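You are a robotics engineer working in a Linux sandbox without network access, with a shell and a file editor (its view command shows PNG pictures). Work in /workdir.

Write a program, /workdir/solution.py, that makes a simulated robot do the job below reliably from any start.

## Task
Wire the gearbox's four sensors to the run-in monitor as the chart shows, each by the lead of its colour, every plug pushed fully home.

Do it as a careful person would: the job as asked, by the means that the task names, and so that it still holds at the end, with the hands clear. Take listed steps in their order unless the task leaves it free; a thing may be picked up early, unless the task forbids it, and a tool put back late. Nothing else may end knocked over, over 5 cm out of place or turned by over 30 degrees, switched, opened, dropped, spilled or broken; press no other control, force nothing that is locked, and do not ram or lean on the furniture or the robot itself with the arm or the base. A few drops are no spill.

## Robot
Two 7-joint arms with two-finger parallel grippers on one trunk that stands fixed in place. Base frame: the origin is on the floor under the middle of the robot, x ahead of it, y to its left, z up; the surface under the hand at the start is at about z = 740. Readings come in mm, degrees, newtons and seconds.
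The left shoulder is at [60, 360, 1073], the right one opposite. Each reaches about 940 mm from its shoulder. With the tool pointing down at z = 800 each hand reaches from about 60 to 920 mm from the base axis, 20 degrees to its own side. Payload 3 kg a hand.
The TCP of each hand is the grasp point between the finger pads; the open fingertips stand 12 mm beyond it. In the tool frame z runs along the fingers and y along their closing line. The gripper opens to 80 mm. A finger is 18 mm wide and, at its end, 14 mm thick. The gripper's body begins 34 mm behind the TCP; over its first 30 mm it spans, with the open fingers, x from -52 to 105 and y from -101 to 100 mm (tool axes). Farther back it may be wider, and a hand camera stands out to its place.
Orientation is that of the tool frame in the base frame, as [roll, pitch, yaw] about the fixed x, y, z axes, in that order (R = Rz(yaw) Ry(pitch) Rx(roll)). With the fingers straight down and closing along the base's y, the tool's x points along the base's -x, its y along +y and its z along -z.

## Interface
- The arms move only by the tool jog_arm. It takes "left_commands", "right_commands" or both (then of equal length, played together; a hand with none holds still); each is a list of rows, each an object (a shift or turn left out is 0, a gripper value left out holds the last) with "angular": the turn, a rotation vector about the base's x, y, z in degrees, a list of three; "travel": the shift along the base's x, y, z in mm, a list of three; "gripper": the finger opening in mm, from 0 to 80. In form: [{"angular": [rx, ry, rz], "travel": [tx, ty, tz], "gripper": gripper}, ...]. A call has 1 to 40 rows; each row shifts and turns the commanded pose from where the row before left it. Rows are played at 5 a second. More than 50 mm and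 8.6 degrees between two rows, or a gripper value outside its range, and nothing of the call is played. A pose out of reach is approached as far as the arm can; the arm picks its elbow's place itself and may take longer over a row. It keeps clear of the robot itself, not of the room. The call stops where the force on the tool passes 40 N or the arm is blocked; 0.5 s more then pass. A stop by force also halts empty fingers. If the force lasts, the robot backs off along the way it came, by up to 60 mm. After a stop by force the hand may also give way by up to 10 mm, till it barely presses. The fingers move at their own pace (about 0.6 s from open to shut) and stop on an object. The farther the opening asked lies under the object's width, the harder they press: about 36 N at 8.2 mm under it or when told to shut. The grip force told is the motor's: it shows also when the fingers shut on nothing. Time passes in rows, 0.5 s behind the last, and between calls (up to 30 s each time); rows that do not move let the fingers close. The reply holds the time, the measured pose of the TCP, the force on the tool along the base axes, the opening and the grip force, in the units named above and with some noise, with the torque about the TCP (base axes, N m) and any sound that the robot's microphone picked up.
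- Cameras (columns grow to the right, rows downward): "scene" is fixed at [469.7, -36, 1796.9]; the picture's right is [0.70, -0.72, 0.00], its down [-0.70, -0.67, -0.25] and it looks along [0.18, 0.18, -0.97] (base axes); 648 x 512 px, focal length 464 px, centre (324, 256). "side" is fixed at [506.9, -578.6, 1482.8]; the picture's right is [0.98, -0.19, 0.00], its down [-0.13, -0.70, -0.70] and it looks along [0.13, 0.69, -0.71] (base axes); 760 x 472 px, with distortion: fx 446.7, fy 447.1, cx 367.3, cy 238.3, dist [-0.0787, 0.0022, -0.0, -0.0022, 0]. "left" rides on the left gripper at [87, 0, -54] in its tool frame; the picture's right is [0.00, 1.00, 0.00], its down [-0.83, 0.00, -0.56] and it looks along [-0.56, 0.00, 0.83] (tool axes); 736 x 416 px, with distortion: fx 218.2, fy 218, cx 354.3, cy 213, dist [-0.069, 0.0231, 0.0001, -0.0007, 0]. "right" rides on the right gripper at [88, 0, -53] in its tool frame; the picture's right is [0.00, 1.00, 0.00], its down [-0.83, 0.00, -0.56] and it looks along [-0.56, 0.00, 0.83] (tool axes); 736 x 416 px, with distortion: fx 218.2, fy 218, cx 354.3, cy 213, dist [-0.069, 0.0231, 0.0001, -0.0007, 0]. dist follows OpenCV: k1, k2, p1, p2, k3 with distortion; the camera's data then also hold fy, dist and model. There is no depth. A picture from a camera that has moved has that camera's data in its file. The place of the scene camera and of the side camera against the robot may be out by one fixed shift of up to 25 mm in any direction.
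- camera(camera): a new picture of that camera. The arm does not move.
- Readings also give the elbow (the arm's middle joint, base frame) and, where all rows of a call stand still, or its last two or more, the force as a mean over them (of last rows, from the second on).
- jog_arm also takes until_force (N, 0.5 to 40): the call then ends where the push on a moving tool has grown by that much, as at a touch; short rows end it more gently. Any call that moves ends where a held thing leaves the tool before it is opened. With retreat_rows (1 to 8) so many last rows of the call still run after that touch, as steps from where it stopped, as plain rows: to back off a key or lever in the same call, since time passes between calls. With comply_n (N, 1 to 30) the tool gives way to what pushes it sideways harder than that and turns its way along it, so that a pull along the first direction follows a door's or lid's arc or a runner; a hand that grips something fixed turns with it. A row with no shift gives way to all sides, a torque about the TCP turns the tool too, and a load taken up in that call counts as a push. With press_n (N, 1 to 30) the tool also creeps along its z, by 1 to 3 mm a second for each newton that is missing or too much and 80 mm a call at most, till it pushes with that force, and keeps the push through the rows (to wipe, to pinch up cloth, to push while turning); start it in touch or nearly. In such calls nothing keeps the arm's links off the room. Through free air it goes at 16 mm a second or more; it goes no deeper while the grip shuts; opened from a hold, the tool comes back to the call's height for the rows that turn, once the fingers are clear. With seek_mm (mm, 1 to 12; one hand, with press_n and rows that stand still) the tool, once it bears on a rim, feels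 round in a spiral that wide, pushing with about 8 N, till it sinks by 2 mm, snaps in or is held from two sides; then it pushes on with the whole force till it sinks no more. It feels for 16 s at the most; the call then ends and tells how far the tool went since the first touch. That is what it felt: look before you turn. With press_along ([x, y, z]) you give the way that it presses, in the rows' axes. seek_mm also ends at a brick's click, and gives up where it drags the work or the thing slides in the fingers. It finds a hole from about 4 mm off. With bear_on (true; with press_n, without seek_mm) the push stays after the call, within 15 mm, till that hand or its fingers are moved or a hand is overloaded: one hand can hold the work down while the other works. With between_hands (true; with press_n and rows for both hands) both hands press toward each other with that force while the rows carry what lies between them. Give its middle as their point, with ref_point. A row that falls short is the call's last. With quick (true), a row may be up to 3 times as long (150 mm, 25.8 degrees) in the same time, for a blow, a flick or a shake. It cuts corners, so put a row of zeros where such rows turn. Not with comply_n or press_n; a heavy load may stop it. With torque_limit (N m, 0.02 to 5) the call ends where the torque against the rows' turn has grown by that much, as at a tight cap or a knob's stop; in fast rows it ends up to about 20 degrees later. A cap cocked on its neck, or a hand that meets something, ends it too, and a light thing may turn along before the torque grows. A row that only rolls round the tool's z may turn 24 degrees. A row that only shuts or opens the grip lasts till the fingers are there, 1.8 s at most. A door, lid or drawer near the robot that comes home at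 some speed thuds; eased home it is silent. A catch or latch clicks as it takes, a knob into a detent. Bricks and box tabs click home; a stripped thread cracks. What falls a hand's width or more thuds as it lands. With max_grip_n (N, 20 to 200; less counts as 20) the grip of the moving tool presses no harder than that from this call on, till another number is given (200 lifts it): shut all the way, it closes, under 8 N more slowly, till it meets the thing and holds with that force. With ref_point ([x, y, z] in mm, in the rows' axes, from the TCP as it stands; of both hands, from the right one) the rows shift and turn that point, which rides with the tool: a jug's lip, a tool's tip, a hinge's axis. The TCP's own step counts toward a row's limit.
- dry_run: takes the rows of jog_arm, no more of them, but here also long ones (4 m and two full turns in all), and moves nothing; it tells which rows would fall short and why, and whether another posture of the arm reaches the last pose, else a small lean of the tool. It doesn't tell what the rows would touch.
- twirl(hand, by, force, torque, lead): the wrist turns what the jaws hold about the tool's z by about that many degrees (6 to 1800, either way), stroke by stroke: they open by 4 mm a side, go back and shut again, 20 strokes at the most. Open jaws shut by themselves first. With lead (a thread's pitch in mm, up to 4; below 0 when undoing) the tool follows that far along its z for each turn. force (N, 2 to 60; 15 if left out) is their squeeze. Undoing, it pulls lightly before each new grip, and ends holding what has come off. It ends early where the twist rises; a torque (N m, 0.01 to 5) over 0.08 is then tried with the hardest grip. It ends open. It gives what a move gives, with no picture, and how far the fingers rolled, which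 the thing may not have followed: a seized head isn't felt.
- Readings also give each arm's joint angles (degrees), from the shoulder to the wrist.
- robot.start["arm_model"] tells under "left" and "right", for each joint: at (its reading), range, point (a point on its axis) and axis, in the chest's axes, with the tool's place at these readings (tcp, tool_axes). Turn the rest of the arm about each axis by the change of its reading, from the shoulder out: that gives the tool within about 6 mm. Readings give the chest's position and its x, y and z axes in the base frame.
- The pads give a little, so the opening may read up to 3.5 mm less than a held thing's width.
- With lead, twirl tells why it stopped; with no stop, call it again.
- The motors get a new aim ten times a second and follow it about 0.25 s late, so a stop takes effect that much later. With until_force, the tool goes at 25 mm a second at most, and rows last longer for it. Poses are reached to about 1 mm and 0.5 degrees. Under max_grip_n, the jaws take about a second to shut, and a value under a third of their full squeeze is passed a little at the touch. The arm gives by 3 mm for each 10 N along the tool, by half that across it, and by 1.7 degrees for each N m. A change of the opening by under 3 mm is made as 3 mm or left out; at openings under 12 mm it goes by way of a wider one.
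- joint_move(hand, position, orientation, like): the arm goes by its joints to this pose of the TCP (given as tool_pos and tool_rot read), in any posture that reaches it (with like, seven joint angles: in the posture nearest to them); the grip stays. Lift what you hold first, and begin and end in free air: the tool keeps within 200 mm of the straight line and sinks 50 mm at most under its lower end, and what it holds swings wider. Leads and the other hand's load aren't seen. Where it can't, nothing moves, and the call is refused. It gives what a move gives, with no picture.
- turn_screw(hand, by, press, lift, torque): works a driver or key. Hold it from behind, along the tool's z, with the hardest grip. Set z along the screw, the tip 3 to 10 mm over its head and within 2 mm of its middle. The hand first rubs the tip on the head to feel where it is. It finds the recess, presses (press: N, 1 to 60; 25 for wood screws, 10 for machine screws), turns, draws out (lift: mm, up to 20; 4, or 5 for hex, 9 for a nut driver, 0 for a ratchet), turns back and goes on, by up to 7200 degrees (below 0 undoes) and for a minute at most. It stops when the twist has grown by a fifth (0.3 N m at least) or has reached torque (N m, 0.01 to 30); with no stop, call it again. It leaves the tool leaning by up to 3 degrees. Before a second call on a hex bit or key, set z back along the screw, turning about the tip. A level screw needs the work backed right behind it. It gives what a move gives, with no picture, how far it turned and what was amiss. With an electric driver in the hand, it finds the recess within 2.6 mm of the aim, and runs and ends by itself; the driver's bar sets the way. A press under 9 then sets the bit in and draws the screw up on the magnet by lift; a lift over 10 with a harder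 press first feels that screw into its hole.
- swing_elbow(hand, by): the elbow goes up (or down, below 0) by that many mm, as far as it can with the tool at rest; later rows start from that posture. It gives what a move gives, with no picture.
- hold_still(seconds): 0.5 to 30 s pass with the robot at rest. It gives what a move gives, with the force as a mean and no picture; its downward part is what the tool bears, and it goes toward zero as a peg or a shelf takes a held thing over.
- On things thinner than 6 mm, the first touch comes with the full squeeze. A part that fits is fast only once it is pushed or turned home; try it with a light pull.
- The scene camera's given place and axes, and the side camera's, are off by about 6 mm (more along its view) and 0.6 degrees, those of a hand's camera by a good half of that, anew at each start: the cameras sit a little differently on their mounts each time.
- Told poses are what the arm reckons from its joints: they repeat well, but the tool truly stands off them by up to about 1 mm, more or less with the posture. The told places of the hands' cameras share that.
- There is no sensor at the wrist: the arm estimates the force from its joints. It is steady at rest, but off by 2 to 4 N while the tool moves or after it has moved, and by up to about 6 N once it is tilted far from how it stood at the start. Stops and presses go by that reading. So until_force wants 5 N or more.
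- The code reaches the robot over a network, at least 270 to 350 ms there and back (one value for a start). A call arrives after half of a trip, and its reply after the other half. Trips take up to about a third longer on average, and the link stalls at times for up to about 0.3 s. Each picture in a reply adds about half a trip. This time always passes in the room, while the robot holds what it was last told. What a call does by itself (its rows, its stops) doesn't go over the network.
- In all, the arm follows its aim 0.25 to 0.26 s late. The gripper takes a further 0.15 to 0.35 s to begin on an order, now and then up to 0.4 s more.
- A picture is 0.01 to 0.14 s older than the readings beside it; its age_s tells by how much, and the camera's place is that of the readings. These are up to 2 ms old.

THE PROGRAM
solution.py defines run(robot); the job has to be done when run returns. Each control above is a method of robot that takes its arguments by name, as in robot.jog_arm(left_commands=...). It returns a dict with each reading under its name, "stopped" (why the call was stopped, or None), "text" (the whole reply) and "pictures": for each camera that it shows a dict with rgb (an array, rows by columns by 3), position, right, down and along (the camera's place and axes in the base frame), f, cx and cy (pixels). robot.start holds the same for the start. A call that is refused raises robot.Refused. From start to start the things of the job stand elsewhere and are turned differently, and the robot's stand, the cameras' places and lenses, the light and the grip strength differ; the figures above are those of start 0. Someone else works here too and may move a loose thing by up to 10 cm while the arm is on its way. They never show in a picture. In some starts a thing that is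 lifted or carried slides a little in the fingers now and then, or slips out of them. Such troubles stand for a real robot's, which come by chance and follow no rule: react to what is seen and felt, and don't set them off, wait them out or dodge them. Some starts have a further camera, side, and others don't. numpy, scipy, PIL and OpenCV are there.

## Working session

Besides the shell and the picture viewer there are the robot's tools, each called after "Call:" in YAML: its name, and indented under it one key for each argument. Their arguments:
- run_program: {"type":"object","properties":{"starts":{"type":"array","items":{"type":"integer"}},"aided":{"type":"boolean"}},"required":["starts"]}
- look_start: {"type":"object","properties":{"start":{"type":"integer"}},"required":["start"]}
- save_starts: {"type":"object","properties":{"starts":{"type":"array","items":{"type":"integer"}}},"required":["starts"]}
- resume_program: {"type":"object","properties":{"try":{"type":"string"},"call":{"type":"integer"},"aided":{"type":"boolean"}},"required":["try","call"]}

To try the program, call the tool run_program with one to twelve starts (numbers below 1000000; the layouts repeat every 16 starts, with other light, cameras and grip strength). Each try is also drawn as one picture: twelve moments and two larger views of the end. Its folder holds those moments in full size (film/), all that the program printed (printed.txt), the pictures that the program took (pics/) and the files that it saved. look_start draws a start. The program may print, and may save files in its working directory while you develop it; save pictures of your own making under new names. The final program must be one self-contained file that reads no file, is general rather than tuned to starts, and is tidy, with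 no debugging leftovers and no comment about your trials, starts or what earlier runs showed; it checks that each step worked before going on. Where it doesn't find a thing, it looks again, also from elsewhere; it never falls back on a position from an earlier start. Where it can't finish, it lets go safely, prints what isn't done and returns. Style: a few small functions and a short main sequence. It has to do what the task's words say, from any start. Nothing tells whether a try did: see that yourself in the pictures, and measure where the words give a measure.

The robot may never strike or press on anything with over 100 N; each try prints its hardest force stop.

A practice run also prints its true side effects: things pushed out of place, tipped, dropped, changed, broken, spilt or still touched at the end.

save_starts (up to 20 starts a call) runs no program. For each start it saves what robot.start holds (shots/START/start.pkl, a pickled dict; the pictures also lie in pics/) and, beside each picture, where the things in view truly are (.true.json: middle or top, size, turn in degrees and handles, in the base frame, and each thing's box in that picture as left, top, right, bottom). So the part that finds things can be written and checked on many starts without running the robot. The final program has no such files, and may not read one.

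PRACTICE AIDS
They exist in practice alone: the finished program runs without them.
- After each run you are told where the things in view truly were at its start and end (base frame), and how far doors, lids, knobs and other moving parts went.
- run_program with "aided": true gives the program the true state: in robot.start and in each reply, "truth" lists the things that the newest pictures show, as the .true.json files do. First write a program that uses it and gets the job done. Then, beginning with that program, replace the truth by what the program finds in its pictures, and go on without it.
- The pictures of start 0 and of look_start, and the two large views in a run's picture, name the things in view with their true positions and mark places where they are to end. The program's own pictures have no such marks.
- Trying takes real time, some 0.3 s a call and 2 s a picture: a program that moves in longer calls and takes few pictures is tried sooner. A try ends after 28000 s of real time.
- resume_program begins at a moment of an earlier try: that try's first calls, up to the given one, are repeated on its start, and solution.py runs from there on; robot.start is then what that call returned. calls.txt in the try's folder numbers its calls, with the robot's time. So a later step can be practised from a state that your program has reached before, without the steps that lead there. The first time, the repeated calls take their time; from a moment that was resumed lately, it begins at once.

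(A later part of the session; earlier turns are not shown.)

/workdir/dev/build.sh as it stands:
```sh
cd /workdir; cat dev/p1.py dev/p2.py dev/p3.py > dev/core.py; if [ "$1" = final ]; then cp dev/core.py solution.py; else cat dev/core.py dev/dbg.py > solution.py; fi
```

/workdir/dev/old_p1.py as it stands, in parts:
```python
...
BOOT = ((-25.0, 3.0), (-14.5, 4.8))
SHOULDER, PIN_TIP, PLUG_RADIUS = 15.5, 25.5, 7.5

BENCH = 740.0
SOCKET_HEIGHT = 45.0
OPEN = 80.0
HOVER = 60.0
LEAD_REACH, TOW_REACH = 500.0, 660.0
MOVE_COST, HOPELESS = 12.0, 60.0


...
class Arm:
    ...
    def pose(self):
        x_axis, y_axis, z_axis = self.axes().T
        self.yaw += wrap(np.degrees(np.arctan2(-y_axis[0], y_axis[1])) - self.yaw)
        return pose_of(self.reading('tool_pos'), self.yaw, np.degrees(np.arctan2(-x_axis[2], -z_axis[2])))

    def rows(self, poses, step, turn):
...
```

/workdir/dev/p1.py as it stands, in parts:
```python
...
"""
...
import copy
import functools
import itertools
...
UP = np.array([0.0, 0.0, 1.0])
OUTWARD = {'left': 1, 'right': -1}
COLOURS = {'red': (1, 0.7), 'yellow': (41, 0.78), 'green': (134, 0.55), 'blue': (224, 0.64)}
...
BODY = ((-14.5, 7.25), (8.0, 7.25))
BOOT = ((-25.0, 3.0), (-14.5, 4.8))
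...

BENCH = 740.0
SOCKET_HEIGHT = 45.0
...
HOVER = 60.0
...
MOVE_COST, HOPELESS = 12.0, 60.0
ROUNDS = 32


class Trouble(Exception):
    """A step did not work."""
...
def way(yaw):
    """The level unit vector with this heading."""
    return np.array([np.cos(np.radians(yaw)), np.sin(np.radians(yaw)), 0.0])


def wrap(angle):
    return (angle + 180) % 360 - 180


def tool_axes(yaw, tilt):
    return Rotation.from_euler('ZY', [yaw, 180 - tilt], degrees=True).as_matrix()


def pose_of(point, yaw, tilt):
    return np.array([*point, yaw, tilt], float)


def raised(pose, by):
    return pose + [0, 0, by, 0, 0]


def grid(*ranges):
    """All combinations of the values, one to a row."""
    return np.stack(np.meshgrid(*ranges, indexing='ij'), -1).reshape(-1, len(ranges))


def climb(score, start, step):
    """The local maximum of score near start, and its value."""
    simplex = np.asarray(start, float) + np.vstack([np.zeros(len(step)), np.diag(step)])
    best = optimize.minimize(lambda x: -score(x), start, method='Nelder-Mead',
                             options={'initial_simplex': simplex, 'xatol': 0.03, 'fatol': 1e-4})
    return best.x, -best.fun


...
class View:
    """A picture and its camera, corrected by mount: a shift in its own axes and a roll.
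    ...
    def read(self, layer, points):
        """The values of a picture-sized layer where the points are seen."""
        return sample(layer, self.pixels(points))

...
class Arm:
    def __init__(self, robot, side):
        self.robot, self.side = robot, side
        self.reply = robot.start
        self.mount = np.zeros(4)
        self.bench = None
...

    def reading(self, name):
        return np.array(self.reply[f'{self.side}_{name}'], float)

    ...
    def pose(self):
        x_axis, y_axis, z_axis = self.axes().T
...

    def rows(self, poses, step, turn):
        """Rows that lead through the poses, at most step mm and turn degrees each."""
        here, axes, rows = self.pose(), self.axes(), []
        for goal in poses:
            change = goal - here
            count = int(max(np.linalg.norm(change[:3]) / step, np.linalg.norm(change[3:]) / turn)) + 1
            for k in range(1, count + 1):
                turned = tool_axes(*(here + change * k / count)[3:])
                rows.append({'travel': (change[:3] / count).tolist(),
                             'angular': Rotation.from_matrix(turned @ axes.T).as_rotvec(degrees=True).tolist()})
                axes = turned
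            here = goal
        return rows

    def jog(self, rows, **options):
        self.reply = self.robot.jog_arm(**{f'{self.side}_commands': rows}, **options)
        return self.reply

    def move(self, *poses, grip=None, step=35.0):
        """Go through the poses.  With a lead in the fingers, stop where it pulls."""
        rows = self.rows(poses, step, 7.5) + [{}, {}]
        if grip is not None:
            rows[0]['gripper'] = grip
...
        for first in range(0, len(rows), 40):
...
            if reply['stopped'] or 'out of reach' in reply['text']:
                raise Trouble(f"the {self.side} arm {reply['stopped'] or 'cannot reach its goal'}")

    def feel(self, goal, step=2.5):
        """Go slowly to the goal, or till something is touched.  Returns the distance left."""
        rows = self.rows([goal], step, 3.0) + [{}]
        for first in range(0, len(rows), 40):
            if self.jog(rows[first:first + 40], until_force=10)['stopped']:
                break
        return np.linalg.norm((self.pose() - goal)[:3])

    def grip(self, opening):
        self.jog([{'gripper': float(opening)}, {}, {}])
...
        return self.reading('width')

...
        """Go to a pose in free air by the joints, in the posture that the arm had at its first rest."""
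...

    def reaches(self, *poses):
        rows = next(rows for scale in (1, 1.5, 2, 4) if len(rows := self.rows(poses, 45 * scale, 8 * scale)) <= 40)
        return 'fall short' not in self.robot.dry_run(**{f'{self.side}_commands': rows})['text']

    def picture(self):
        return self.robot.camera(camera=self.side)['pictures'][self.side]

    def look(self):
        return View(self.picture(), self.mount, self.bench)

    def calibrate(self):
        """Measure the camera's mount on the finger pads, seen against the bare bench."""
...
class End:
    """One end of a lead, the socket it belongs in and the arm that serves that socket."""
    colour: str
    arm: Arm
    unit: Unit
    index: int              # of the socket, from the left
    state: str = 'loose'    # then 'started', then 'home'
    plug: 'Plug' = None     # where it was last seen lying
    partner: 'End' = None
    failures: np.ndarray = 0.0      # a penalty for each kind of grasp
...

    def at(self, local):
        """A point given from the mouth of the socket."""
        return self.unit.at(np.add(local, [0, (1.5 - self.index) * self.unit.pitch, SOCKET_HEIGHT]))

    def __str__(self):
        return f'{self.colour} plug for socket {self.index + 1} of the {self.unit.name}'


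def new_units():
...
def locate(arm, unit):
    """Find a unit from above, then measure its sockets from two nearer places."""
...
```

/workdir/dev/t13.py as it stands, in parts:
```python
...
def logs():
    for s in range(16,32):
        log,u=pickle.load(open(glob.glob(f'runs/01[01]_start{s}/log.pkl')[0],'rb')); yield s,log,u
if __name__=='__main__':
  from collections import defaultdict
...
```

```bash
cd /workdir && cp dev/p1.py dev/old_p1.py && cp dev/p2.py dev/old_p2.py && cp dev/p3.py dev/old_p3.py && python3 - <<'E'
import re
p=open('dev/p1.py').read()
p=p.replace("""SHOULDER, PIN_TIP, PLUG_RADIUS = 15.5, 25.5, 7.5
""","""SEATED, PIN_TIP, PLUG_RADIUS = 14.7, 25.5, 7.5
""")
p=p.replace("""LEAD_REACH, TOW_REACH = 500.0, 660.0
MOVE_COST, HOPELESS = 12.0, 60.0
""","""LEAD_LENGTH, LEAD_REACH = 560.0, 490.0      # plug to plug when straight; socket to plug without dragging
MOVE_COST, HOPELESS = 12.0, 60.0
ROUNDS = 32
""")
p=p.replace("""        self.bench = None
        self.yaw = 0.0
""","""        self.bench = None
        self.taken_at = None        # while it holds something: the pose in which it took it
        self.easy_joints = None
""")
p=p.replace("""        self.yaw += wrap(np.degrees(np.arctan2(-y_axis[0], y_axis[1])) - self.yaw)
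        return pose_of(self.reading('tool_pos'), self.yaw, np.degrees(np.arctan2(-x_axis[2], -z_axis[2])))
""","""        yaw, tilt = np.degrees(np.arctan2([-y_axis[0], -x_axis[2]], [y_axis[1], -z_axis[2]]))
        return pose_of(self.reading('tool_pos'), yaw, tilt)
""")
p=p.replace("""        self.pose()
        return self.reply
""","""        return self.reply
""")
p=p.replace("""    def move(self, *poses, grip=None, step=35.0):
        rows = self.rows(poses, step, 7.5) + [{}, {}]
        if grip is not None:
            rows[0]['gripper'] = grip
        for first in range(0, len(rows), 40):
            reply = self.jog(rows[first:first + 40])
""","""    def move(self, *poses, grip=None, step=35.0):
        \"\"\"Go through the poses.  With a lead in the fingers, stop where it pulls.\"\"\"
        rows = self.rows(poses, step, 7.5) + [{}, {}]
        if grip is not None:
            rows[0]['gripper'] = grip
        guard = {} if self.taken_at is None else {'until_force': 12}
        for first in range(0, len(rows), 40):
            reply = self.jog(rows[first:first + 40], **guard)
""")
p=p.replace("""        self.jog([{'gripper': float(opening)}, {}, {}])
        return self.reading('width')
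""","""        self.jog([{'gripper': float(opening)}, {}, {}])
        self.taken_at = None if opening else self.pose()
        return self.reading('width')

    def unwind(self, pose):
        \"\"\"Go to a pose in free air by the joints, in the posture that the arm had at its first rest.\"\"\"
        turn = Rotation.from_matrix(tool_axes(*pose[3:])).as_euler('xyz', degrees=True)
        self.reply = self.robot.joint_move(hand=self.side, position=pose[:3].tolist(), orientation=turn.tolist(),
                                           like=self.easy_joints.tolist())
""")
p=p.replace("""    failures: np.ndarray = 0.0      # a penalty for each kind of grasp
""","""    failures: np.ndarray = 0.0      # a penalty for each kind of grasp
    gap: float = 0.0        # how far it was last seen short of home
    moves: int = 0
    drags: int = 0
    pushes: int = 0
""")
open('dev/p1.py','w').write(p)
E
cat > dev/p2.py <<'E'


# ---------------------------------------------------------------- seeing plugs

def tint(view, colour):
    """For each pixel, from 0 to 1, how plainly it shows this colour."""
    hue, strength = COLOURS[colour]
    hues, saturation, value = cv2.split(cv2.cvtColor(view.rgb / view.bench, cv2.COLOR_RGB2HSV))
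    near = np.clip((28 - np.abs(wrap(hues - hue))) / 10, 0, 1)
    return near * np.clip((saturation * value / (value + 0.1) - 0.08) / (strength - 0.16), 0, 1)


def unit_mask(view, ends):
    """Where the units and the plugs in them are seen: the gearbox is blue, one socket brass."""
    boxes = [unit.at(grid([front - 2, back], [middle - half - 2, middle + half + 2], [10 if front else 30, height + 2]))
             for unit in {end.unit for end in ends} for front, back, middle, half, height in unit.blocks if height > 20]
    boxes += [end.at(grid([-42, 0], [-10, 10], [-9, 9])) for end in ends if end.state != 'loose']
    mask = np.zeros(view.rgb.shape[:2], np.uint8)
    for corners in boxes:
        cv2.fillConvexPoly(mask, cv2.convexHull(view.pixels(corners).astype(np.int32)), 1)
    return mask > 0


class Sight:
    """What a picture shows of one lead, and where other leads or the ends' units may hide it."""

    def __init__(self, view, colour, ends=()):
        units = unit_mask(view, ends)
        others = np.max([tint(view, other) for other in COLOURS if other != colour], 0) > 0.4
        self.view, self.colour = view, colour
        self.layer = tint(view, colour) * ~units
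        self.hidden = units | ndimage.binary_dilation(others) & (self.layer < 0.7)


def outline_distance(view, centre, axis, part, pixels):
    """How far the pixels lie outside the outline of a round part of a plug."""
    side = np.cross(UP, axis)
    angles = np.arange(12) * np.pi / 6
    ring = np.outer(np.cos(angles), side) + np.outer(np.sin(angles), np.cross(axis, side))
    rims = np.concatenate([centre + along * axis + radius * ring for along, radius in part])
    corners = cv2.convexHull(view.pixels(rims).astype(np.float32))[:, 0]
    edges = np.roll(corners, -1, 0) - corners
    normals = edges[:, ::-1] * [1, -1] / (np.linalg.norm(edges, axis=1, keepdims=True) + 1e-9)
    return (pixels @ normals.T - (corners * normals).sum(1)).max(-1)


def plug_match(sight, place):
    """A function that tells, from 0 to 1, how well a plug near this place explains the picture."""
    view = sight.view
    column, row = view.pixels(place)
    reach = 38 * view.focal[0] / np.linalg.norm(place - view.place)
    height, width = sight.layer.shape
    pixels = grid(np.arange(max(int(column - reach), 0), min(int(column + reach), width)),
                  np.arange(max(int(row - reach), 0), min(int(row + reach), height)))
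    seen, hidden = (layer[pixels[:, 1], pixels[:, 0]] for layer in (sight.layer, sight.hidden))

    def match(centre, axis):
        outside = outline_distance(view, centre, axis, BODY, pixels)
        body = np.clip(0.5 - outside / 1.5, 0, 1)
        weight = np.clip(4 - outside, 0, 1) * np.where(hidden, 0.2, 1)
        if (view.place - centre) @ axis < BODY[0][0]:
            weight = weight * np.clip(outline_distance(view, centre, axis, BOOT, pixels), 0, 1)
        return 2 * (weight * body * seen).sum() / ((weight * (body ** 2 + seen ** 2)).sum() + 1e-6)

    return match


@dataclass(eq=False)
class Plug:
    centre: np.ndarray
    heading: float
    fit: float = 0.0


def fit_lying(sight, plug):
    """The plug on the bench that best explains the picture, starting from a guess."""
    match = plug_match(sight, plug.centre)
    (x, y, heading), fit = climb(lambda p: match(np.array([p[0], p[1], plug.centre[2]]), way(p[2])),
                                 [*plug.centre[:2], plug.heading], [3, 3, 10])
    return Plug(np.array([x, y, plug.centre[2]]), wrap(heading), fit)


def likeness(sight, centre, headings):
    """For each heading, how much a coloured body, a black boot and a cord are seen in line."""
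    def at(layer, along, across):
        offsets = grid(along, across) @ np.array([[way(h), way(h + 90)] for h in headings])
        return sight.view.read(layer, centre + offsets).reshape(len(headings), len(along), len(across))

    layer, brightness = sight.layer, (sight.view.rgb / sight.view.bench).max(2)
    body = at(layer + 0.5 * sight.hidden, [-8, -4, 0, 4, 8], [-4, 0, 4]).mean((1, 2))
    beside = at(layer, [-8, 0, 8], [-12, 12]).mean((1, 2)) + at(layer, [-16, 16], [-3, 3]).mean((1, 2))
    cord = at(layer, [-27, -32, -37], np.arange(-8, 9, 2)).max(2).mean(1)
    boot = at(brightness, [-15, -17, -19], [0]).mean((1, 2)) / np.median(at(brightness, [-17], [-14, 14]))
    return body - beside / 2 + 0.4 * cord + 0.4 * np.clip(1 - boot, 0, 1)


def find_lying(sight, spot):
    """The plug whose body is seen at this spot."""
    def merit(plug):
        return 2 * plug.fit + likeness(sight, plug.centre - 3 * way(plug.heading), [plug.heading])[0]

    headings = np.arange(-180, 180, 10)
    best = headings[likeness(sight, spot, headings).argmax()]
    return max((fit_lying(sight, Plug(spot + 3 * way(best + turn), best + turn)) for turn in (0, 90, 180, 270)),
               key=merit)


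def gap_of(view, end):
    """How far the plug seen in this end's socket is short of home; None if there is none."""
    match, axis = plug_match(Sight(view, end.colour), end.at([-24, 0, 0])), way(end.unit.yaw)
    (gap, aside), fit = climb(lambda p: match(end.at([-SEATED - p[0], p[1], 1]), axis), [2, 0], [3, 1])
    return gap if fit > 0.75 and -6 < gap < 14 and abs(aside) < 6 else None


# ---------------------------------------------------------------- the bench map

def hand_points(opening):
    """Points on the parts of the hand that can meet something, in the tool frame."""
    fingers = [grid(np.linspace(-9, 9, 5), side * (opening / 2 + np.linspace(0, thick, 5)), [z])
               for z, thick in ((12, 14), (0, 16), (-15, 21), (-30, 26)) for side in (-1, 1)]
    body = [grid([x], np.linspace(-101, 101, 26), [z])
            for x, z in ((-20, -34), (0, -34), (20, -34), (-31, -55), (31, -55), (-31, -100), (31, -100))]
    cameras = [grid([x], np.linspace(-24, 24, 7), [z])
               for x, z in ((-28, -45), (-40, -45), (-52, -45), (-52, -82), (50, -62), (74, -63), (81, -54),
                            (88, -43), (95, -48), (103, -52), (110, -57), (96, -79))]
    wrist = [np.array([60 * way(angle) + z * UP for angle in range(0, 360, 15)]) for z in (-130, -200)]
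    return np.concatenate(fingers + body + cameras + wrist)


def placed(poses, opening):
    """The hand's points at each of these poses."""
    poses = np.asarray(poses)
    axes = np.array([tool_axes(*pose[3:]).T for pose in poses])
    return poses[:, None, :3] + hand_points(opening) @ axes


class Site:
    """A map of the bench: the heights of what the hands must not touch, and where the cords lie."""
    CELL = 2.0

    def __init__(self, ends):
        units = {end.unit for end in ends}
        self.middle = np.mean([unit.origin for unit in units], 0)
        self.level = self.middle[2]
        self.corner = self.middle[:2] - [400, 620]
        self.heights = np.zeros((330, 620), np.float32)
        self.cords = {}
        for unit in units:
            for front, back, centre, half, height in [*unit.blocks, (120, 300, 0, 600, 150)]:
                self.add(unit.at(grid([front - 4, back + 4], [centre - half - 4, centre + half + 4], [0])), height + 4)
        self.heights = self.plus(seated=[end for end in ends if end.state != 'loose']).heights

    def cells(self, points):
        index = np.rint((points[..., :2] - self.corner) / self.CELL).astype(int)
        return tuple(np.clip(index[..., k], 0, self.heights.shape[k] - 1) for k in (0, 1))

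    def points(self, height):
        rows, columns = self.heights.shape
        flat = grid(np.arange(rows), np.arange(columns)) * self.CELL + self.corner
        return np.c_[flat, np.full(len(flat), self.level + height)].reshape(rows, columns, 3)

    def add(self, corners, height):
        outline = cv2.convexHull(np.stack(self.cells(corners)[::-1], -1).astype(np.int32))
        block = cv2.fillConvexPoly(np.zeros_like(self.heights), outline, float(height))
        self.heights = np.maximum(self.heights, block)

    def plus(self, lying=(), seated=(), margin=0):
        """A copy with these plugs lying about, these ends plugged in, and everything grown by a margin."""
        site = copy.copy(self)
        for plug in lying:
            frame = [way(plug.heading), way(plug.heading + 90)]
            site.add(plug.centre + grid([-24, 25], [-9, 9]) @ frame, 2 * PLUG_RADIUS + 1)
        for end in seated:
            site.add(end.at(grid([-58, 0], [-9, 9], [0])), SOCKET_HEIGHT + 9)
        if margin:
            site.heights = ndimage.maximum_filter(site.heights, int(2 * margin / self.CELL) + 1) + margin
        return site

    def among(self, ends, *without):
        """A copy with all loose plugs on it but those of the given ends."""
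        return self.plus(lying=[end.plug for end in ends if end.plug and end not in without])

    def clearance(self, points):
        """How far the lowest of each set of points is above what is under it."""
        return (points[..., 2] - self.level - self.heights[self.cells(points)]).min(-1)

    def other_cords(self, *colours):
        return np.max([cords for other, cords in self.cords.items() if other not in colours], 0)


def find_plugs(site, views, ends, colour):
    """The plugs of this colour seen lying on the bench, the surest first.  Maps its cord as well."""
    points = site.points(5.0)
    nearest = np.argmin([np.linalg.norm(points - view.place, axis=-1) for view in views], 0)
    sights = [Sight(view, colour, ends) for view in views]
    seen = np.choose(nearest, [cv2.remap(sight.layer, sight.view.pixels(points).astype(np.float32), None,
                                         cv2.INTER_LINEAR) for sight in sights])
    site.cords[colour] = seen
    solid = cv2.GaussianBlur(seen, (0, 0), 2.5) * (cv2.blur(seen, (31, 31)) < 0.35) * (site.heights < 60)
    plugs = []
    while len(plugs) < 6 and solid.max() > 0.36:
        cell = np.unravel_index(solid.argmax(), solid.shape)
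        sight = sights[nearest[cell]]
        ray = sight.view.place - points[cell]
        plugs.append(find_lying(sight, points[cell] + ray / ray[2] * (PLUG_RADIUS - 5.0)))
        solid[np.linalg.norm(points - points[cell], axis=-1) < 22] = 0
    return sorted((plug for plug in plugs if plug.fit > 0.8), key=lambda plug: -plug.fit)


def trace_cord(site, colour, start):
    """Points along a cord, some 16 mm apart, in order from the end near start."""
    points = site.points(5.0)
    seen = cv2.GaussianBlur(site.cords[colour], (0, 0), 1.0) * (cv2.blur(site.cords[colour], (31, 31)) < 0.35)
    spots, chain = [], [start]
    while len(spots) < 80 and seen.max() > 0.2:
        spots.append(points[np.unravel_index(seen.argmax(), seen.shape)])
        seen[np.linalg.norm(points - spots[-1], axis=-1) < 13] = 0
    while spots:
        distances = np.linalg.norm((spots - chain[-1])[:, :2], axis=1)
        if distances.min() > 90:
            break
        chain.append(spots.pop(distances.argmin()))
    return np.array(chain)
E
cat > dev/p3.py <<'E'


# ---------------------------------------------------------------- planning

@functools.cache
def grasp_kinds():
    """Ways to take a lying plug, as poses in its own frame, with their openings and costs.

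    Jaws that close askew turn the plug into line.  Only a low grasp from behind on the
    rear of the body will do for plugging in; the others serve to move it to a better place.
    """
    kinds = []
    for skew, flip, (tilt, lift), back in itertools.product(
            range(-70, 71, 10), (0, 180), ((30, 0), (20, 0), (10, 0), (0, 0), (0, 4)), (3, 11, 22, ON_CORD)):
        direct = back == 11 and not flip and tilt > 0
        if (back == 11 and not direct) or (back > 11 and (lift or abs(skew) > (60 if back == ON_CORD else 30))):
            continue
        slant, lean = np.radians([abs(skew), tilt])
        opening = min(OPEN, 2 * (12 + 9 * np.sin(slant)) / np.cos(slant))
        height = 12 * np.cos(lean) + 9 * np.sin(lean) + 0.8 + lift
        cost = abs(skew) / 12 + abs(tilt - 20) / 20 + flip / 60 + (0 if direct else MOVE_COST + back / 4)
        behind = back - 2 * (direct and abs(skew) > 10)
        kinds.append((pose_of([-behind, 0, height - PLUG_RADIUS], skew + flip, tilt), opening, cost, direct, lift))
    poses, openings, costs, direct, lifts = map(np.array, zip(*kinds))
    hands = np.concatenate([placed([pose], opening) for pose, opening in zip(poses, openings)])
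    swept = np.array([pose[:3] + grid(np.linspace(-9, 9, 4), np.linspace(-1, 1, 31) * (opening / 2 + 14))
                      @ [way(pose[3]), way(pose[3] + 90)] for pose, opening in zip(poses, openings)])
    return SimpleNamespace(poses=poses, openings=openings, costs=costs, direct=direct, hands=hands, swept=swept,
                           on_cord=poses[:, 0] == -ON_CORD, snag=(openings + 28) * np.where(lifts > 0, 0.8, 3.0))


def from_plug(plug, points):
    return plug.centre + points @ [way(plug.heading), way(plug.heading + 90), UP]


def grasp_pose(plug, kind):
    local = grasp_kinds().poses[kind]
    return pose_of(from_plug(plug, local[:3]), wrap(plug.heading + local[3]), local[4])


def plugs_in(end):
    """Which kinds of grasp let the hand push the plug home in this end's socket."""
    kinds = grasp_kinds()
    return kinds.direct & np.isin(kinds.poses[:, 4], end.unit.tilts)


def room_costs(site, plug, *colours):
    """The cost of each kind of grasp: infinite without room, high where cords of other colours are caught."""
    kinds = grasp_kinds()
    cords = site.other_cords(*colours)[site.cells(from_plug(plug, kinds.swept))].mean(1)
    return np.where(site.clearance(from_plug(plug, kinds.hands)) >= 0, kinds.costs + cords * kinds.snag, np.inf)


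def grasp_costs(site, end, plug=None, gone=None):
    costs = room_costs(site, plug or end.plug, end.colour, gone)
    return costs + end.failures + MOVE_COST * (grasp_kinds().direct & ~plugs_in(end))


def outward_of(end, point):
    """How far a point is before this end's unit, and how far beyond its socket toward the arm's side."""
    offset = point - end.at([0, 0, 0])
    return -offset @ way(end.unit.yaw), offset @ way(end.unit.yaw + 90) * OUTWARD[end.arm.side]


def cover(end, point):
    """How much this end's cord, once it is plugged in, is apt to get in the way of a plug at the point."""
    before, beyond = outward_of(end, point)
    return np.interp(beyond, [-220, -60, -30, 35, 55], [0, 5, 14, 14, 0]) * np.interp(before, [220, 280], [1, 0])


def effort(site, ends, end, after=None):
    """The cost of the best grasp on an end, as things lie or after another end is plugged in."""
    site = site.among(ends, end, after).plus(seated=[after] if after else [])
    gone = after.colour if after and after.unit is end.unit else None
    return min(grasp_costs(site, end, gone=gone).min(), HOPELESS)


def harm(site, ends, first, other):
    """How much worse it gets for a lying plug if another is plugged in before it."""
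    if first is other:
        return 0.0
    place = other.plug.centre
    exposed = np.interp(outward_of(other, place)[0], [30, 110], [2, 0]) + np.interp(
        abs(place[1] - site.middle[1]), [150, 350], [0.6, 0])
    drag = max(np.linalg.norm(place - first.at([-80, 0, -40])) - LEAD_REACH, 0) / 5 if other is first.partner else 0
    return effort(site, ends, other, first) - effort(site, ends, other) + cover(first, place) + drag + exposed


def next_step(site, ends):
    """Which end to take next, and whether to 'plug' it in, 'move' it aside, or 'drag' it out by its cord.

    The order of plugging is the one that does the waiting plugs least harm; one that would still
    suffer more than it costs to move it is moved first.
    """
    lying = [end for end in ends if end.plug]
    now = np.array([effort(site, ends, end) for end in lying])
    stuck = [end for end in ends if end.state == 'loose' and end.drags < 4
             and (not end.plug or grasp_costs(site, end).min() >= HOPELESS or now.min() >= HOPELESS)]
    if stuck:
        return min(stuck, key=lambda end: end.drags), 'drag'
    if not lying or now.min() >= HOPELESS:
        raise Trouble('no loose plug is seen where a hand can take it')
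    harms = np.array([[harm(site, ends, first, other) for other in lying] for first in lying])
    turns = np.array(list(itertools.permutations(range(len(lying)))))
    suffered = ((turns[:, :, None] < turns[:, None, :]) * harms).sum(1)
    moving = np.where(now < HOPELESS, [MOVE_COST * 3 ** end.moves for end in lying], np.inf)
    opening = now[turns.argmin(1)]
    best = (np.minimum(suffered, moving).sum(1) + opening / 20 + 1000 * (opening >= HOPELESS)).argmin()
    excess = suffered[best] - moving
    return (lying[excess.argmax()], 'move') if excess.max() > 0 else (lying[turns[best].argmin()], 'plug')


def route(site, start, goal, opening, floor):
    """Poses from over start to over goal that clear the map, rising to floor mm over the bench."""
    length = np.linalg.norm((goal - start)[:2])
    shares = np.linspace(0, 1, int(max(length / 30, np.abs(goal - start)[3:].max() / 7)) + 2)
    poses = start + np.outer(shares, goal - start)
    needed = poses[:, 2] - site.plus(margin=12).clearance(placed(poses, opening))
    lowest = np.maximum(poses[:, 2], site.level + np.minimum(floor, 40 + shares * length))
    poses[:, 2] = ndimage.maximum_filter1d(np.maximum(needed, lowest), 3)
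    return poses


def travel(arm, site, goal, floor=90.0, grip=None):
    """Rise, cross over and come down on the goal, feeling the way where there is little room."""
    opening = max(arm.reading('width'), grip or 0)
    poses = route(site, arm.pose(), goal, opening, floor)
    if poses[0, 2] > arm.pose()[2] + 2:
        arm.move(poses[0], step=20)
    arm.move(*poses[1:], grip=grip)
    if site.plus(margin=8).clearance(placed([goal], opening))[0] > 0:
        arm.move(goal, step=20)
    elif arm.feel(goal, step=5) > 4:
        raise Trouble(f'the {arm.side} hand has met something on its way down')


def can_travel(arm, site, goal, opening, *then):
    """Whether the arm gets there with some turn of the wrist to spare."""
    poses = route(site, arm.pose(), goal, opening, 90.0)
    spare = [0, 0, 0, 8 * np.sign(goal[3]), 0]
    return arm.reaches(poses[0], *(pose + spare for pose in (poses[-1], goal, *then)))


def cheapest_grasp(arm, site, plug, costs):
    """The cheapest kind of grasp that the arm can reach; None if there is none."""
    refused = []
    for kind in np.argsort(costs)[:np.isfinite(costs).sum()]:
        pose = grasp_pose(plug, kind)
        if any(pose[3] * yaw > 0 and abs(pose[3]) >= abs(yaw) for yaw in refused):
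            continue
        if can_travel(arm, site, raised(pose, HOVER), grasp_kinds().openings[kind], pose):
            return kind
        refused.append(pose[3])
    return None


# ---------------------------------------------------------------- handling plugs

@dataclass
class Hold:
    """A plug in the fingers: its middle from the TCP (ahead, left, up) with the hand at this tilt."""
    offset: np.ndarray
    tilt: float
    flipped: bool = False
    fit_to_plug: bool = True

    def pose_for(self, centre, heading):
        """The hand's pose that puts the plug level at this place."""
        yaw = wrap(heading + 180 * self.flipped)
        return pose_of(centre - self.offset @ [way(yaw), way(yaw + 90), UP], yaw, self.tilt)


def close_on(arm, pose, opening):
    """Come down on a grasp from above and shut the fingers.  Returns by how much they stayed high."""
    arm.move(raised(pose, HOVER), grip=opening, step=15)
    short = arm.feel(raised(pose, 16), step=5)
    short = arm.feel(pose) if short < 3 else short + 16
    if short > 5:
        raise Trouble(f'the {arm.side} fingers do not get down to their grasp')
    if arm.grip(0) < EMPTY:
        raise Trouble(f'the {arm.side} fingers have shut on nothing')
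    return short


def pick(site, ends, end, for_plugging):
    """Look at the plug from close by, take it, and check that the fingers hold it."""
    arm, kinds, site = end.arm, grasp_kinds(), site.among(ends, end)
    extra = 0 if for_plugging else MOVE_COST * plugs_in(end)
    kind = cheapest_grasp(arm, site, end.plug, grasp_costs(site, end) + extra)
    if kind is None:
        end.failures = end.failures + HOPELESS / 2
        raise Trouble(f'the {end} is out of reach')
    difference = np.abs(kinds.poses - kinds.poses[kind])
    alike = (difference[:, 3] <= 10) & (difference[:, :3].max(1) < 4)
    end.failures = end.failures + 6.0 * alike + 6.0
    travel(arm, site.plus(lying=[end.plug]), raised(grasp_pose(end.plug, kind), HOVER), grip=kinds.openings[kind])
    plug = fit_lying(Sight(arm.look(), end.colour, ends), end.plug)
    costs = np.where(alike, grasp_costs(site, end, plug), np.inf) + MOVE_COST * (kinds.direct != kinds.direct[kind])
    if plug.fit < 0.8 or np.linalg.norm(plug.centre - end.plug.centre) > 15 or np.isinf(costs.min()):
        raise Trouble(f'the {end} is not lying as it was seen')
    kind = kind if np.isfinite(costs[kind]) else costs.argmin()
    short = close_on(arm, grasp_pose(plug, kind), kinds.openings[kind])
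    behind, _, _, turn, tilt = kinds.poses[kind]
    flipped = abs(turn) > 90
    offset = np.array([behind * (1 if flipped else -1), 0, plug.centre[2] - arm.pose()[2]])
    clean = abs(arm.reading('width') - HELD_WIDTH) < 1.3 and short < 2.5
    if outward_of(end, arm.pose()[:3])[0] < 55:
        arm.move(raised(arm.pose(), 12) - [*(15 * way(end.unit.yaw)), 0, 0])
    return Hold(offset, tilt, flipped, bool(plugs_in(end)[kind] and clean))


def distance_to_line(point, start, stop):
    share = np.clip((point - start) @ (stop - start) / np.sum((stop - start) ** 2), 0, 1)
    return np.linalg.norm((start + share * (stop - start) - point)[:2])


def free_places(site, ends, end, hold):
    """Hand poses for laying a held plug where it can wait and then be taken cleanly, the best first."""
    unit, partner, side = end.unit, end.partner, OUTWARD[end.arm.side]
    site, others = site.among(ends, end), [other for other in ends if other is not end]
    later = site.plus(seated=others)
    room = ndimage.distance_transform_edt((site.other_cords(end.colour) < 0.4) & (site.heights == 0)) * site.CELL
    socket = partner.at([-80, 0, -40])
    anchor = partner.plug.centre if partner.plug else socket
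    places = []
    for spot in unit.at(grid(np.arange(-260, -100, 10), side * np.arange(-60, 281, 20), [PLUG_RADIUS])):
        lead = spot - anchor
        heading = side * np.clip(abs(np.degrees(np.arctan2(lead[1], lead[0]))), 60, 90)
        pose = hold.pose_for(spot, heading)
        retake = pose_of(spot - 11 * way(heading) + 8.2 * UP, heading, 30)
        too_far = max(np.linalg.norm(spot - socket) - LEAD_REACH, 0)
        if (too_far and partner.state != 'loose') or site.clearance(placed([raised(pose, 1)], 30))[0] < 0:
            continue
        crowding = np.clip(34 - room[site.cells(spot + np.outer([-20, -8, 5], way(heading)))], 0, None).mean()
        covered = sum(cover(other, spot) for other in others if other.state == 'loose')
        covering = sum(max(30 - distance_to_line(other.plug.centre, spot, anchor), 0)
                       for other in others if other.plug and other is not partner)
        drag = max(np.linalg.norm(lead) - LEAD_LENGTH, 0)
        cramped = later.clearance(placed([retake], 24))[0] < 0
        places.append((crowding + covered + covering / 3 + drag / 10 + too_far / 10 + 30 * cramped
                       + np.linalg.norm(spot - end.plug.centre) / 40, pose))
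    return [pose for _, pose in sorted(places, key=lambda place: place[0])]


def lay_down(site, ends, end, hold):
    arm, around = end.arm, site.among(ends, end)
    for pose, turn in itertools.product(free_places(site, ends, end, hold)[:30:3], (0, 15, 30)):
        goal = pose - [0, 0, 0, turn * np.sign(pose[3]), 0]
        if around.clearance(placed([raised(goal, 1)], 30))[0] >= 0 and can_travel(arm, around, goal, RELEASE):
            travel(arm, around, raised(goal, 20), floor=60)
            arm.feel(raised(goal, 1))
            arm.grip(RELEASE)
            end.moves, end.failures = end.moves + 1, 0.0
            return
    raise Trouble(f'there is no free place for the {end}')


def cord_grasp(site, arms, chain, colour):
    """The arm, pose and opening that take a cord most cleanly near the start of its chain, and the length to there."""
    kinds = grasp_kinds()
    lengths = np.cumsum(np.linalg.norm(np.diff(chain, axis=0), axis=1))
    options = []
    for before, spot, after, length in zip(chain, chain[1:], chain[2:], lengths):
        heading = np.degrees(np.arctan2(*(before - after)[1::-1]))
        handle = Plug(np.array([*spot[:2], site.level + PLUG_RADIUS]) + ON_CORD * way(heading), heading)
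        costs = np.where(kinds.on_cord, room_costs(site, handle, colour), np.inf)
        options.append((costs.min() + length / 50, handle, costs, length))
    for _, handle, costs, length in sorted(options, key=lambda option: option[0])[:6]:
        arm = arms[int(handle.centre[1] < site.middle[1])]
        if (kind := cheapest_grasp(arm, site, handle, costs)) is not None:
            return arm, grasp_pose(handle, kind), kinds.openings[kind], length
    raise Trouble(f'the {colour} cord is nowhere free to be taken')


def drag_out(site, posts, ends, end):
    """Draw a plug that is hidden or out of the fingers' reach away from the units by its cord."""
    end.drags, partner, site = end.drags + 1, end.partner, site.among(ends)
    if end.plug:
        chain = trace_cord(site, end.colour, end.plug.centre)
    elif partner.plug or partner.state != 'loose':
        chain = trace_cord(site, end.colour, partner.plug.centre if partner.plug else partner.at([-50, 0, -40]))[::-1]
    else:
        raise Trouble(f'the {end.colour} lead is not seen')
    arm, pose, opening, length = cord_grasp(site, [arm for arm, _ in posts], chain, end.colour)
    make_room(posts, arm)
    travel(arm, site, raised(pose, HOVER), grip=opening)
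    close_on(arm, pose, opening)
    reach = length + 30 + 30 * end.drags
    back = np.clip(chain[0, 0] - site.middle[0] + 290, 0, 0.95 * reach)
    across = np.sqrt(reach ** 2 - back ** 2) * np.sign(pose[1] - chain[0, 1])
    goal = pose_of([chain[0, 0] - back, chain[0, 1] + across, pose[2] + 14], pose[3] / 2, pose[4])
    travel(arm, site, goal, floor=45)
    arm.grip(RELEASE)
    end.failures = 0.0


def snapped(reply):
    return 'snap' in str(reply.get('heard'))


def push_home(end):
    """Push the held plug on along the socket, a little faster the second time.  True if it is heard to snap in."""
    arm, axis = end.arm, way(end.unit.yaw)
    for step in (1.5, 3.0):
        room = min(outward_of(end, arm.pose()[:3])[0] - 8, 21)
        if room > step and snapped(arm.jog([{'travel': (step * axis).tolist()}] * int(room / step), until_force=36)):
            return True
    return False


def leave(end):
    """Let go of a plug in its socket and draw back."""
    arm, axis = end.arm, way(end.unit.yaw)
    end.state, end.plug, end.failures = 'home', None, 0.0
    arm.grip(RELEASE)
    arm.move(raised(arm.pose(), 30) - [*(8 * axis), 0, 0], step=10)
    arm.move(pose_of(end.at([-55, 0, 125]), end.unit.yaw, 15))


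def plug_in(site, ends, end, hold):
    """Carry the held plug to its socket, feel the pin in and push it home.  False if it stays in the fingers."""
    arm, axis = end.arm, way(end.unit.yaw)
    ready = hold.pose_for(end.at([-PIN_TIP - 20, 0, 1]), end.unit.yaw)
    travel(arm, site.among(ends, end), ready - [*(25 * axis), 0, 0])
    for spiral in (5, 8):
        arm.move(ready)
        arm.move(ready)
        if abs(arm.reading('width') - HELD_WIDTH) > 1.5:
            return False
        if snapped(arm.jog([{}] * 5, press_n=30, seek_mm=spiral, press_along=axis.tolist())) or push_home(end):
            leave(end)
            return True
        arm.jog([{'travel': (-4 * axis).tolist()}] * 7)
    return False


def press_again(site, end):
    """Take hold of a plug that stands out of its socket and push it home."""
    arm, hold = end.arm, Hold(np.array([11.0, 0.0, -8.2]), 30.0)
    pose = hold.pose_for(end.at([-SEATED - end.gap, 0, 1]), end.unit.yaw)
    end.pushes += 1
    travel(arm, site, raised(pose, HOVER), grip=RELEASE + 4)
    close_on(arm, pose, RELEASE + 4)
    arm.taken_at = None
    push_home(end)
    leave(end)


# ---------------------------------------------------------------- the job

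def lookout(arm, unit, shift=(0, 0)):
    return pose_of(unit.at([-126 + shift[0], (100 + shift[1]) * OUTWARD[arm.side], 270]), unit.yaw, -12)


def make_room(posts, worker):
    for arm, unit in posts:
        if arm is not worker:
            arm.move(lookout(arm, unit, (0, 150)))


def rest(arm, site, pose):
    """Bring the empty hand to a pose high over the bench, in an easy posture."""
    try:
        travel(arm, site, pose, grip=OPEN)
    except Trouble:
        arm.move(raised(arm.pose(), max(pose[2] - arm.pose()[2], 0)))
    if np.abs(arm.reading('joint angles') - arm.easy_joints).max() > 60 or np.abs(arm.pose() - pose).max() > 5:
        arm.unwind(pose)


def survey(posts, ends, shift):
    """Look down on the bench with both hands, and note where each loose plug lies."""
    site, views = Site(ends), []
    for arm, unit in posts:
        rest(arm, site, lookout(arm, unit, shift))
    for arm, unit in posts:
        views.append(View(arm.picture(), arm.mount))
        arm.bench = views[-1].bench
    for colour in COLOURS:
        loose = [end for end in ends if end.colour == colour and end.state == 'loose']
        plugs = sorted(find_plugs(site, views, ends, colour)[:len(loose)], key=lambda plug: -plug.centre[1])
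        if len(plugs) == 1 and len(loose) == 2 and plugs[0].centre[1] < site.middle[1]:
            loose.reverse()
        for end in ends:
            if end.colour == colour:
                end.plug = dict(zip(loose, plugs)).get(end)
    return site


def inspect(posts, ends, shift):
    """Look closely at each unit's sockets, and note which plugs are home."""
    for arm, unit in posts:
        travel(arm, Site(ends), pose_of(unit.at([-45, shift[1] / 4, 165]), unit.yaw, 10), grip=OPEN)
        view = arm.look()
        for end in ends:
            if end.unit is unit:
                end.gap = gap_of(view, end)
                end.state = 'loose' if end.gap is None else 'started' if end.gap > 2.5 + end.pushes else 'home'
        arm.move(lookout(arm, unit))


def let_go(arm, site):
    """Put back what the hand holds where it took it, open the fingers a little and rise clear."""
    if arm.taken_at is not None and arm.reading('width') > EMPTY:
        with contextlib.suppress(Trouble):
            travel(arm, site, raised(arm.taken_at, 6), floor=60)
    if arm.taken_at is not None or arm.reading('width') < RELEASE - 2:
        arm.grip(RELEASE)
    if arm.pose()[2] < site.level + 150:
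        arm.feel(raised(arm.pose(), 50), step=5)


def work(posts, ends, site):
    """Do the next thing that is needed."""
    started = [end for end in ends if end.state == 'started']
    end, action = (started[0], 'press') if started else next_step(site, ends)
    if action == 'drag':
        return drag_out(site, posts, ends, end)
    make_room(posts, end.arm)
    if action == 'press':
        return press_again(site, end)
    hold = pick(site, ends, end, action == 'plug')
    if not (action == 'plug' and hold.fit_to_plug and plug_in(site, ends, end, hold)):
        lay_down(site, ends, end, hold)


def wire(robot, posts, ends):
    """Work till all plugs are seen to be home.  After any trouble, look at everything afresh from elsewhere."""
    shifts = itertools.cycle(((0, 0), (-50, 90), (30, -60)))
    shift, doubt = next(shifts), False
    for _ in range(ROUNDS):
        try:
            if doubt or all(end.state == 'home' for end in ends):
                inspect(posts, ends, shift)
                if all(end.state == 'home' for end in ends):
                    return
            site = survey(posts, ends, shift)
            if not doubt and any(end.state == 'loose' and not end.plug for end in ends):
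                raise Trouble('a loose plug is not seen')
            doubt = False
            work(posts, ends, site)
        except (Trouble, robot.Refused) as trouble:
            print(f'Trying again: {trouble}')
            shift, doubt = next(shifts), True
            for arm, _ in posts:
                let_go(arm, Site(ends))


def run(robot):
    arms = [Arm(robot, side) for side in OUTWARD]
    posts = list(zip(arms, new_units()))
    for arm in reversed(arms):
        arm.calibrate()
    for arm, unit in posts:
        locate(arm, unit)
        arm.move(lookout(arm, unit))
        arm.easy_joints = arm.reading('joint angles')
    ends = []
    for colour, sockets in {'red': (0, 2), 'blue': (1, 0), 'yellow': (2, 3), 'green': (3, 1)}.items():
        first, second = (End(colour, arm, unit, index) for (arm, unit), index in zip(posts, sockets))
        first.partner, second.partner = second, first
        ends += [first, second]
    wire(robot, posts, ends)
    print([str(end) for end in ends if end.state != 'home'])
E
python3 - <<'E'
p=open('/workdir/dev/p1.py').read()
p=p.replace("import copy\n","import contextlib\nimport copy\n")
p=p.replace("OPEN = 80.0\n","OPEN, RELEASE, HELD_WIDTH, EMPTY = 80.0, 24.0, 12.9, 0.8      # openings of the fingers\nON_CORD = 40            # a grasp this far behind a plug's middle is on its cord\n")
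open('/workdir/dev/p1.py','w').write(p)
E
sh dev/build.sh
cat > dev/t16.py <<'E'
import sys, pickle, glob, time; sys.path.insert(0,'dev')
from core import *
from t13 import logs
np.set_printoptions(suppress=True,precision=0,linewidth=200)
class A:
    def __init__(s,side): s.side=side
def setup(u):
    units=new_units()
    for a,b in zip(units,u): a.origin,a.yaw=b
    posts=list(zip((A('left'),A('right')),units)); ends=[]
    for colour, sockets in {'red': (0, 2), 'blue': (1, 0), 'yellow': (2, 3), 'green': (3, 1)}.items():
        first, second = (End(colour, arm, unit, index) for (arm, unit), index in zip(posts, sockets))
        first.partner, second.partner = second, first
        ends += [first, second]
    return posts,ends
nm=lambda x:x.colour[0]+x.unit.name[0]
if __name__=='__main__':
  for s,log,u in logs():
    posts,ends=setup(u)
    views=[View(l['pic'],l['mount']) for l in log if l['tag']=='survey']
    t0=time.time(); site=Site(ends); fits=[]; low=1
    for c in COLOURS:
        P=find_plugs(site,views,ends,c); fits+=[round(float(p.fit),2) for p in P[2:]]; low=min([low]+[p.fit for p in P[:2]])
        for e,p in zip([e for e in ends if e.colour==c],sorted(P[:2],key=lambda p:-p.centre[1])): e.plug=p
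    t1=time.time(); e,act=next_step(site,ends); t2=time.time()
    out=[f"{nm(x)}:{effort(site,ends,x):.0f}" for x in ends]
    plan=[]
    for k in range(12):
        if not any(x.state=='loose' for x in ends): break
        st=Site(ends); st.cords=site.cords
        e,act=next_step(st,ends); plan.append(nm(e)+('' if act=='plug' else ':'+act))
        if act=='plug': e.state='home'; e.plug=None
        elif act=='move':
            pose=free_places(st,ends,e,Hold(np.array([0,0,0.]),20))[0] if 0 else free_places(st,ends,e,Hold(np.array([0,0,-8.]),20))[0]
            was=e.plug.centre
            e.plug=Plug(pose[:3]-[0,0,8],pose[3]); e.moves+=1; r=lambda p:((p-e.unit.origin)[:2]*[1,OUTWARD[e.arm.side]]).astype(int).tolist(); plan[-1]+=f'{r(was)}>{r(pose[:3])}'.replace(' ','')
        else: e.plug=Plug(e.plug.centre+[-35,-50*OUTWARD[e.arm.side],0],e.plug.heading-25*OUTWARD[e.arm.side]); e.drags+=1
    print(s%16,round(t1-t0,1),round(t2-t1,1),round(low,2),fits,' '.join(out),'\n    ',' '.join(plan))
E
time python3 dev/t16.py
```

```text
0 4.0 1.4 0.95 [] rg:20 rm:1 bg:6 bm:12 yg:0 ym:1 gg:0 gm:0 
     yg:move[-151,2]>[-260,-18] bg gg rm rg gm bm ym yg
1 4.5 0.7 0.95 [] rg:1 rm:19 bg:6 bm:1 yg:0 ym:2 gg:0 gm:12 
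     bg:move[-46,180]>[-230,159] bm rm gg ym yg rg bg gm
2 4.5 0.7 0.96 [] rg:13 rm:0 bg:19 bm:6 yg:0 ym:1 gg:0 gm:1 
     bm gg yg rg:move[-129,38]>[-160,-39] ym rm bg rg gm
3 4.0 0.8 0.93 [] rg:4 rm:0 bg:6 bm:0 yg:24 ym:1 gg:0 gm:11 
     rg:move[-79,34]>[-259,-21] gg bm gm rm bg rg ym yg
4 5.1 0.9 0.95 [0.87] rg:0 rm:1 bg:0 bm:9 yg:0 ym:15 gg:0 gm:0 
     rg:move[-184,26]>[-259,21] yg bm bg rm gg rg ym gm
5 4.5 0.9 0.92 [] rg:24 rm:12 bg:13 bm:6 yg:0 ym:1 gg:0 gm:12 
     gg gm rm yg rg bm bg ym
6 5.0 0.1 0.95 [] rg:7 rm:3 bg:4 bm:7 yg:2 ym:6 gg:0 gm:60 
     gm:drag rg:move[-44,4]>[-259,-40] ym bg rm gg yg rg gm bm
7 4.5 0.1 0.94 [] rg:22 rm:14 bg:5 bm:0 yg:0 ym:60 gg:0 gm:0 
     ym:drag ym:move[-64,14]>[-229,81] bm rm rg bg gg gm yg ym
8 4.7 0.9 0.97 [] rg:21 rm:17 bg:6 bm:3 yg:3 ym:1 gg:0 gm:1 
     bm bg rm gg rg yg gm ym
9 2.9 0.1 0.86 [] rg:17 rm:60 bg:3 bm:5 yg:0 ym:1 gg:0 gm:0 
     rm:drag yg:move[-176,2]>[-259,-22] bm bg rg gg gm rm ym yg
10 4.7 0.8 0.97 [] rg:11 rm:17 bg:0 bm:4 yg:0 ym:1 gg:0 gm:2 
     bm rm gg rg ym yg bg gm
11 2.8 0.9 0.97 [] rg:5 rm:6 bg:2 bm:0 yg:0 ym:1 gg:0 gm:0 
     rg:move[-49,98]>[-199,101] rm gg bm bg yg rg ym gm
12 3.5 0.8 0.97 [] rg:16 rm:0 bg:0 bm:5 yg:0 ym:1 gg:0 gm:1 
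     rg:move[-58,32]>[-230,99] bg bm rm yg rg gm gg ym
13 3.8 0.1 0.96 [] rg:1 rm:1 bg:14 bm:60 yg:6 ym:5 gg:3 gm:20 
     bm:drag yg:move[-29,10]>[-260,-39] bg:move[5,232]>[-129,220] ym bm gg rm rg yg gm bg
14 4.4 0.8 0.95 [] rg:6 rm:1 bg:0 bm:0 yg:0 ym:7 gg:0 gm:0 
     rg:move[-50,55]>[-139,120] bm bg yg gg gm ym rm rg
15 3.7 0.8 0.95 [] rg:18 rm:14 bg:5 bm:1 yg:0 ym:1 gg:0 gm:1 
     rm bm bg rg gm yg ym gg
real	2m16.940s
user	2m16.479s
sys	0m0.748s
```

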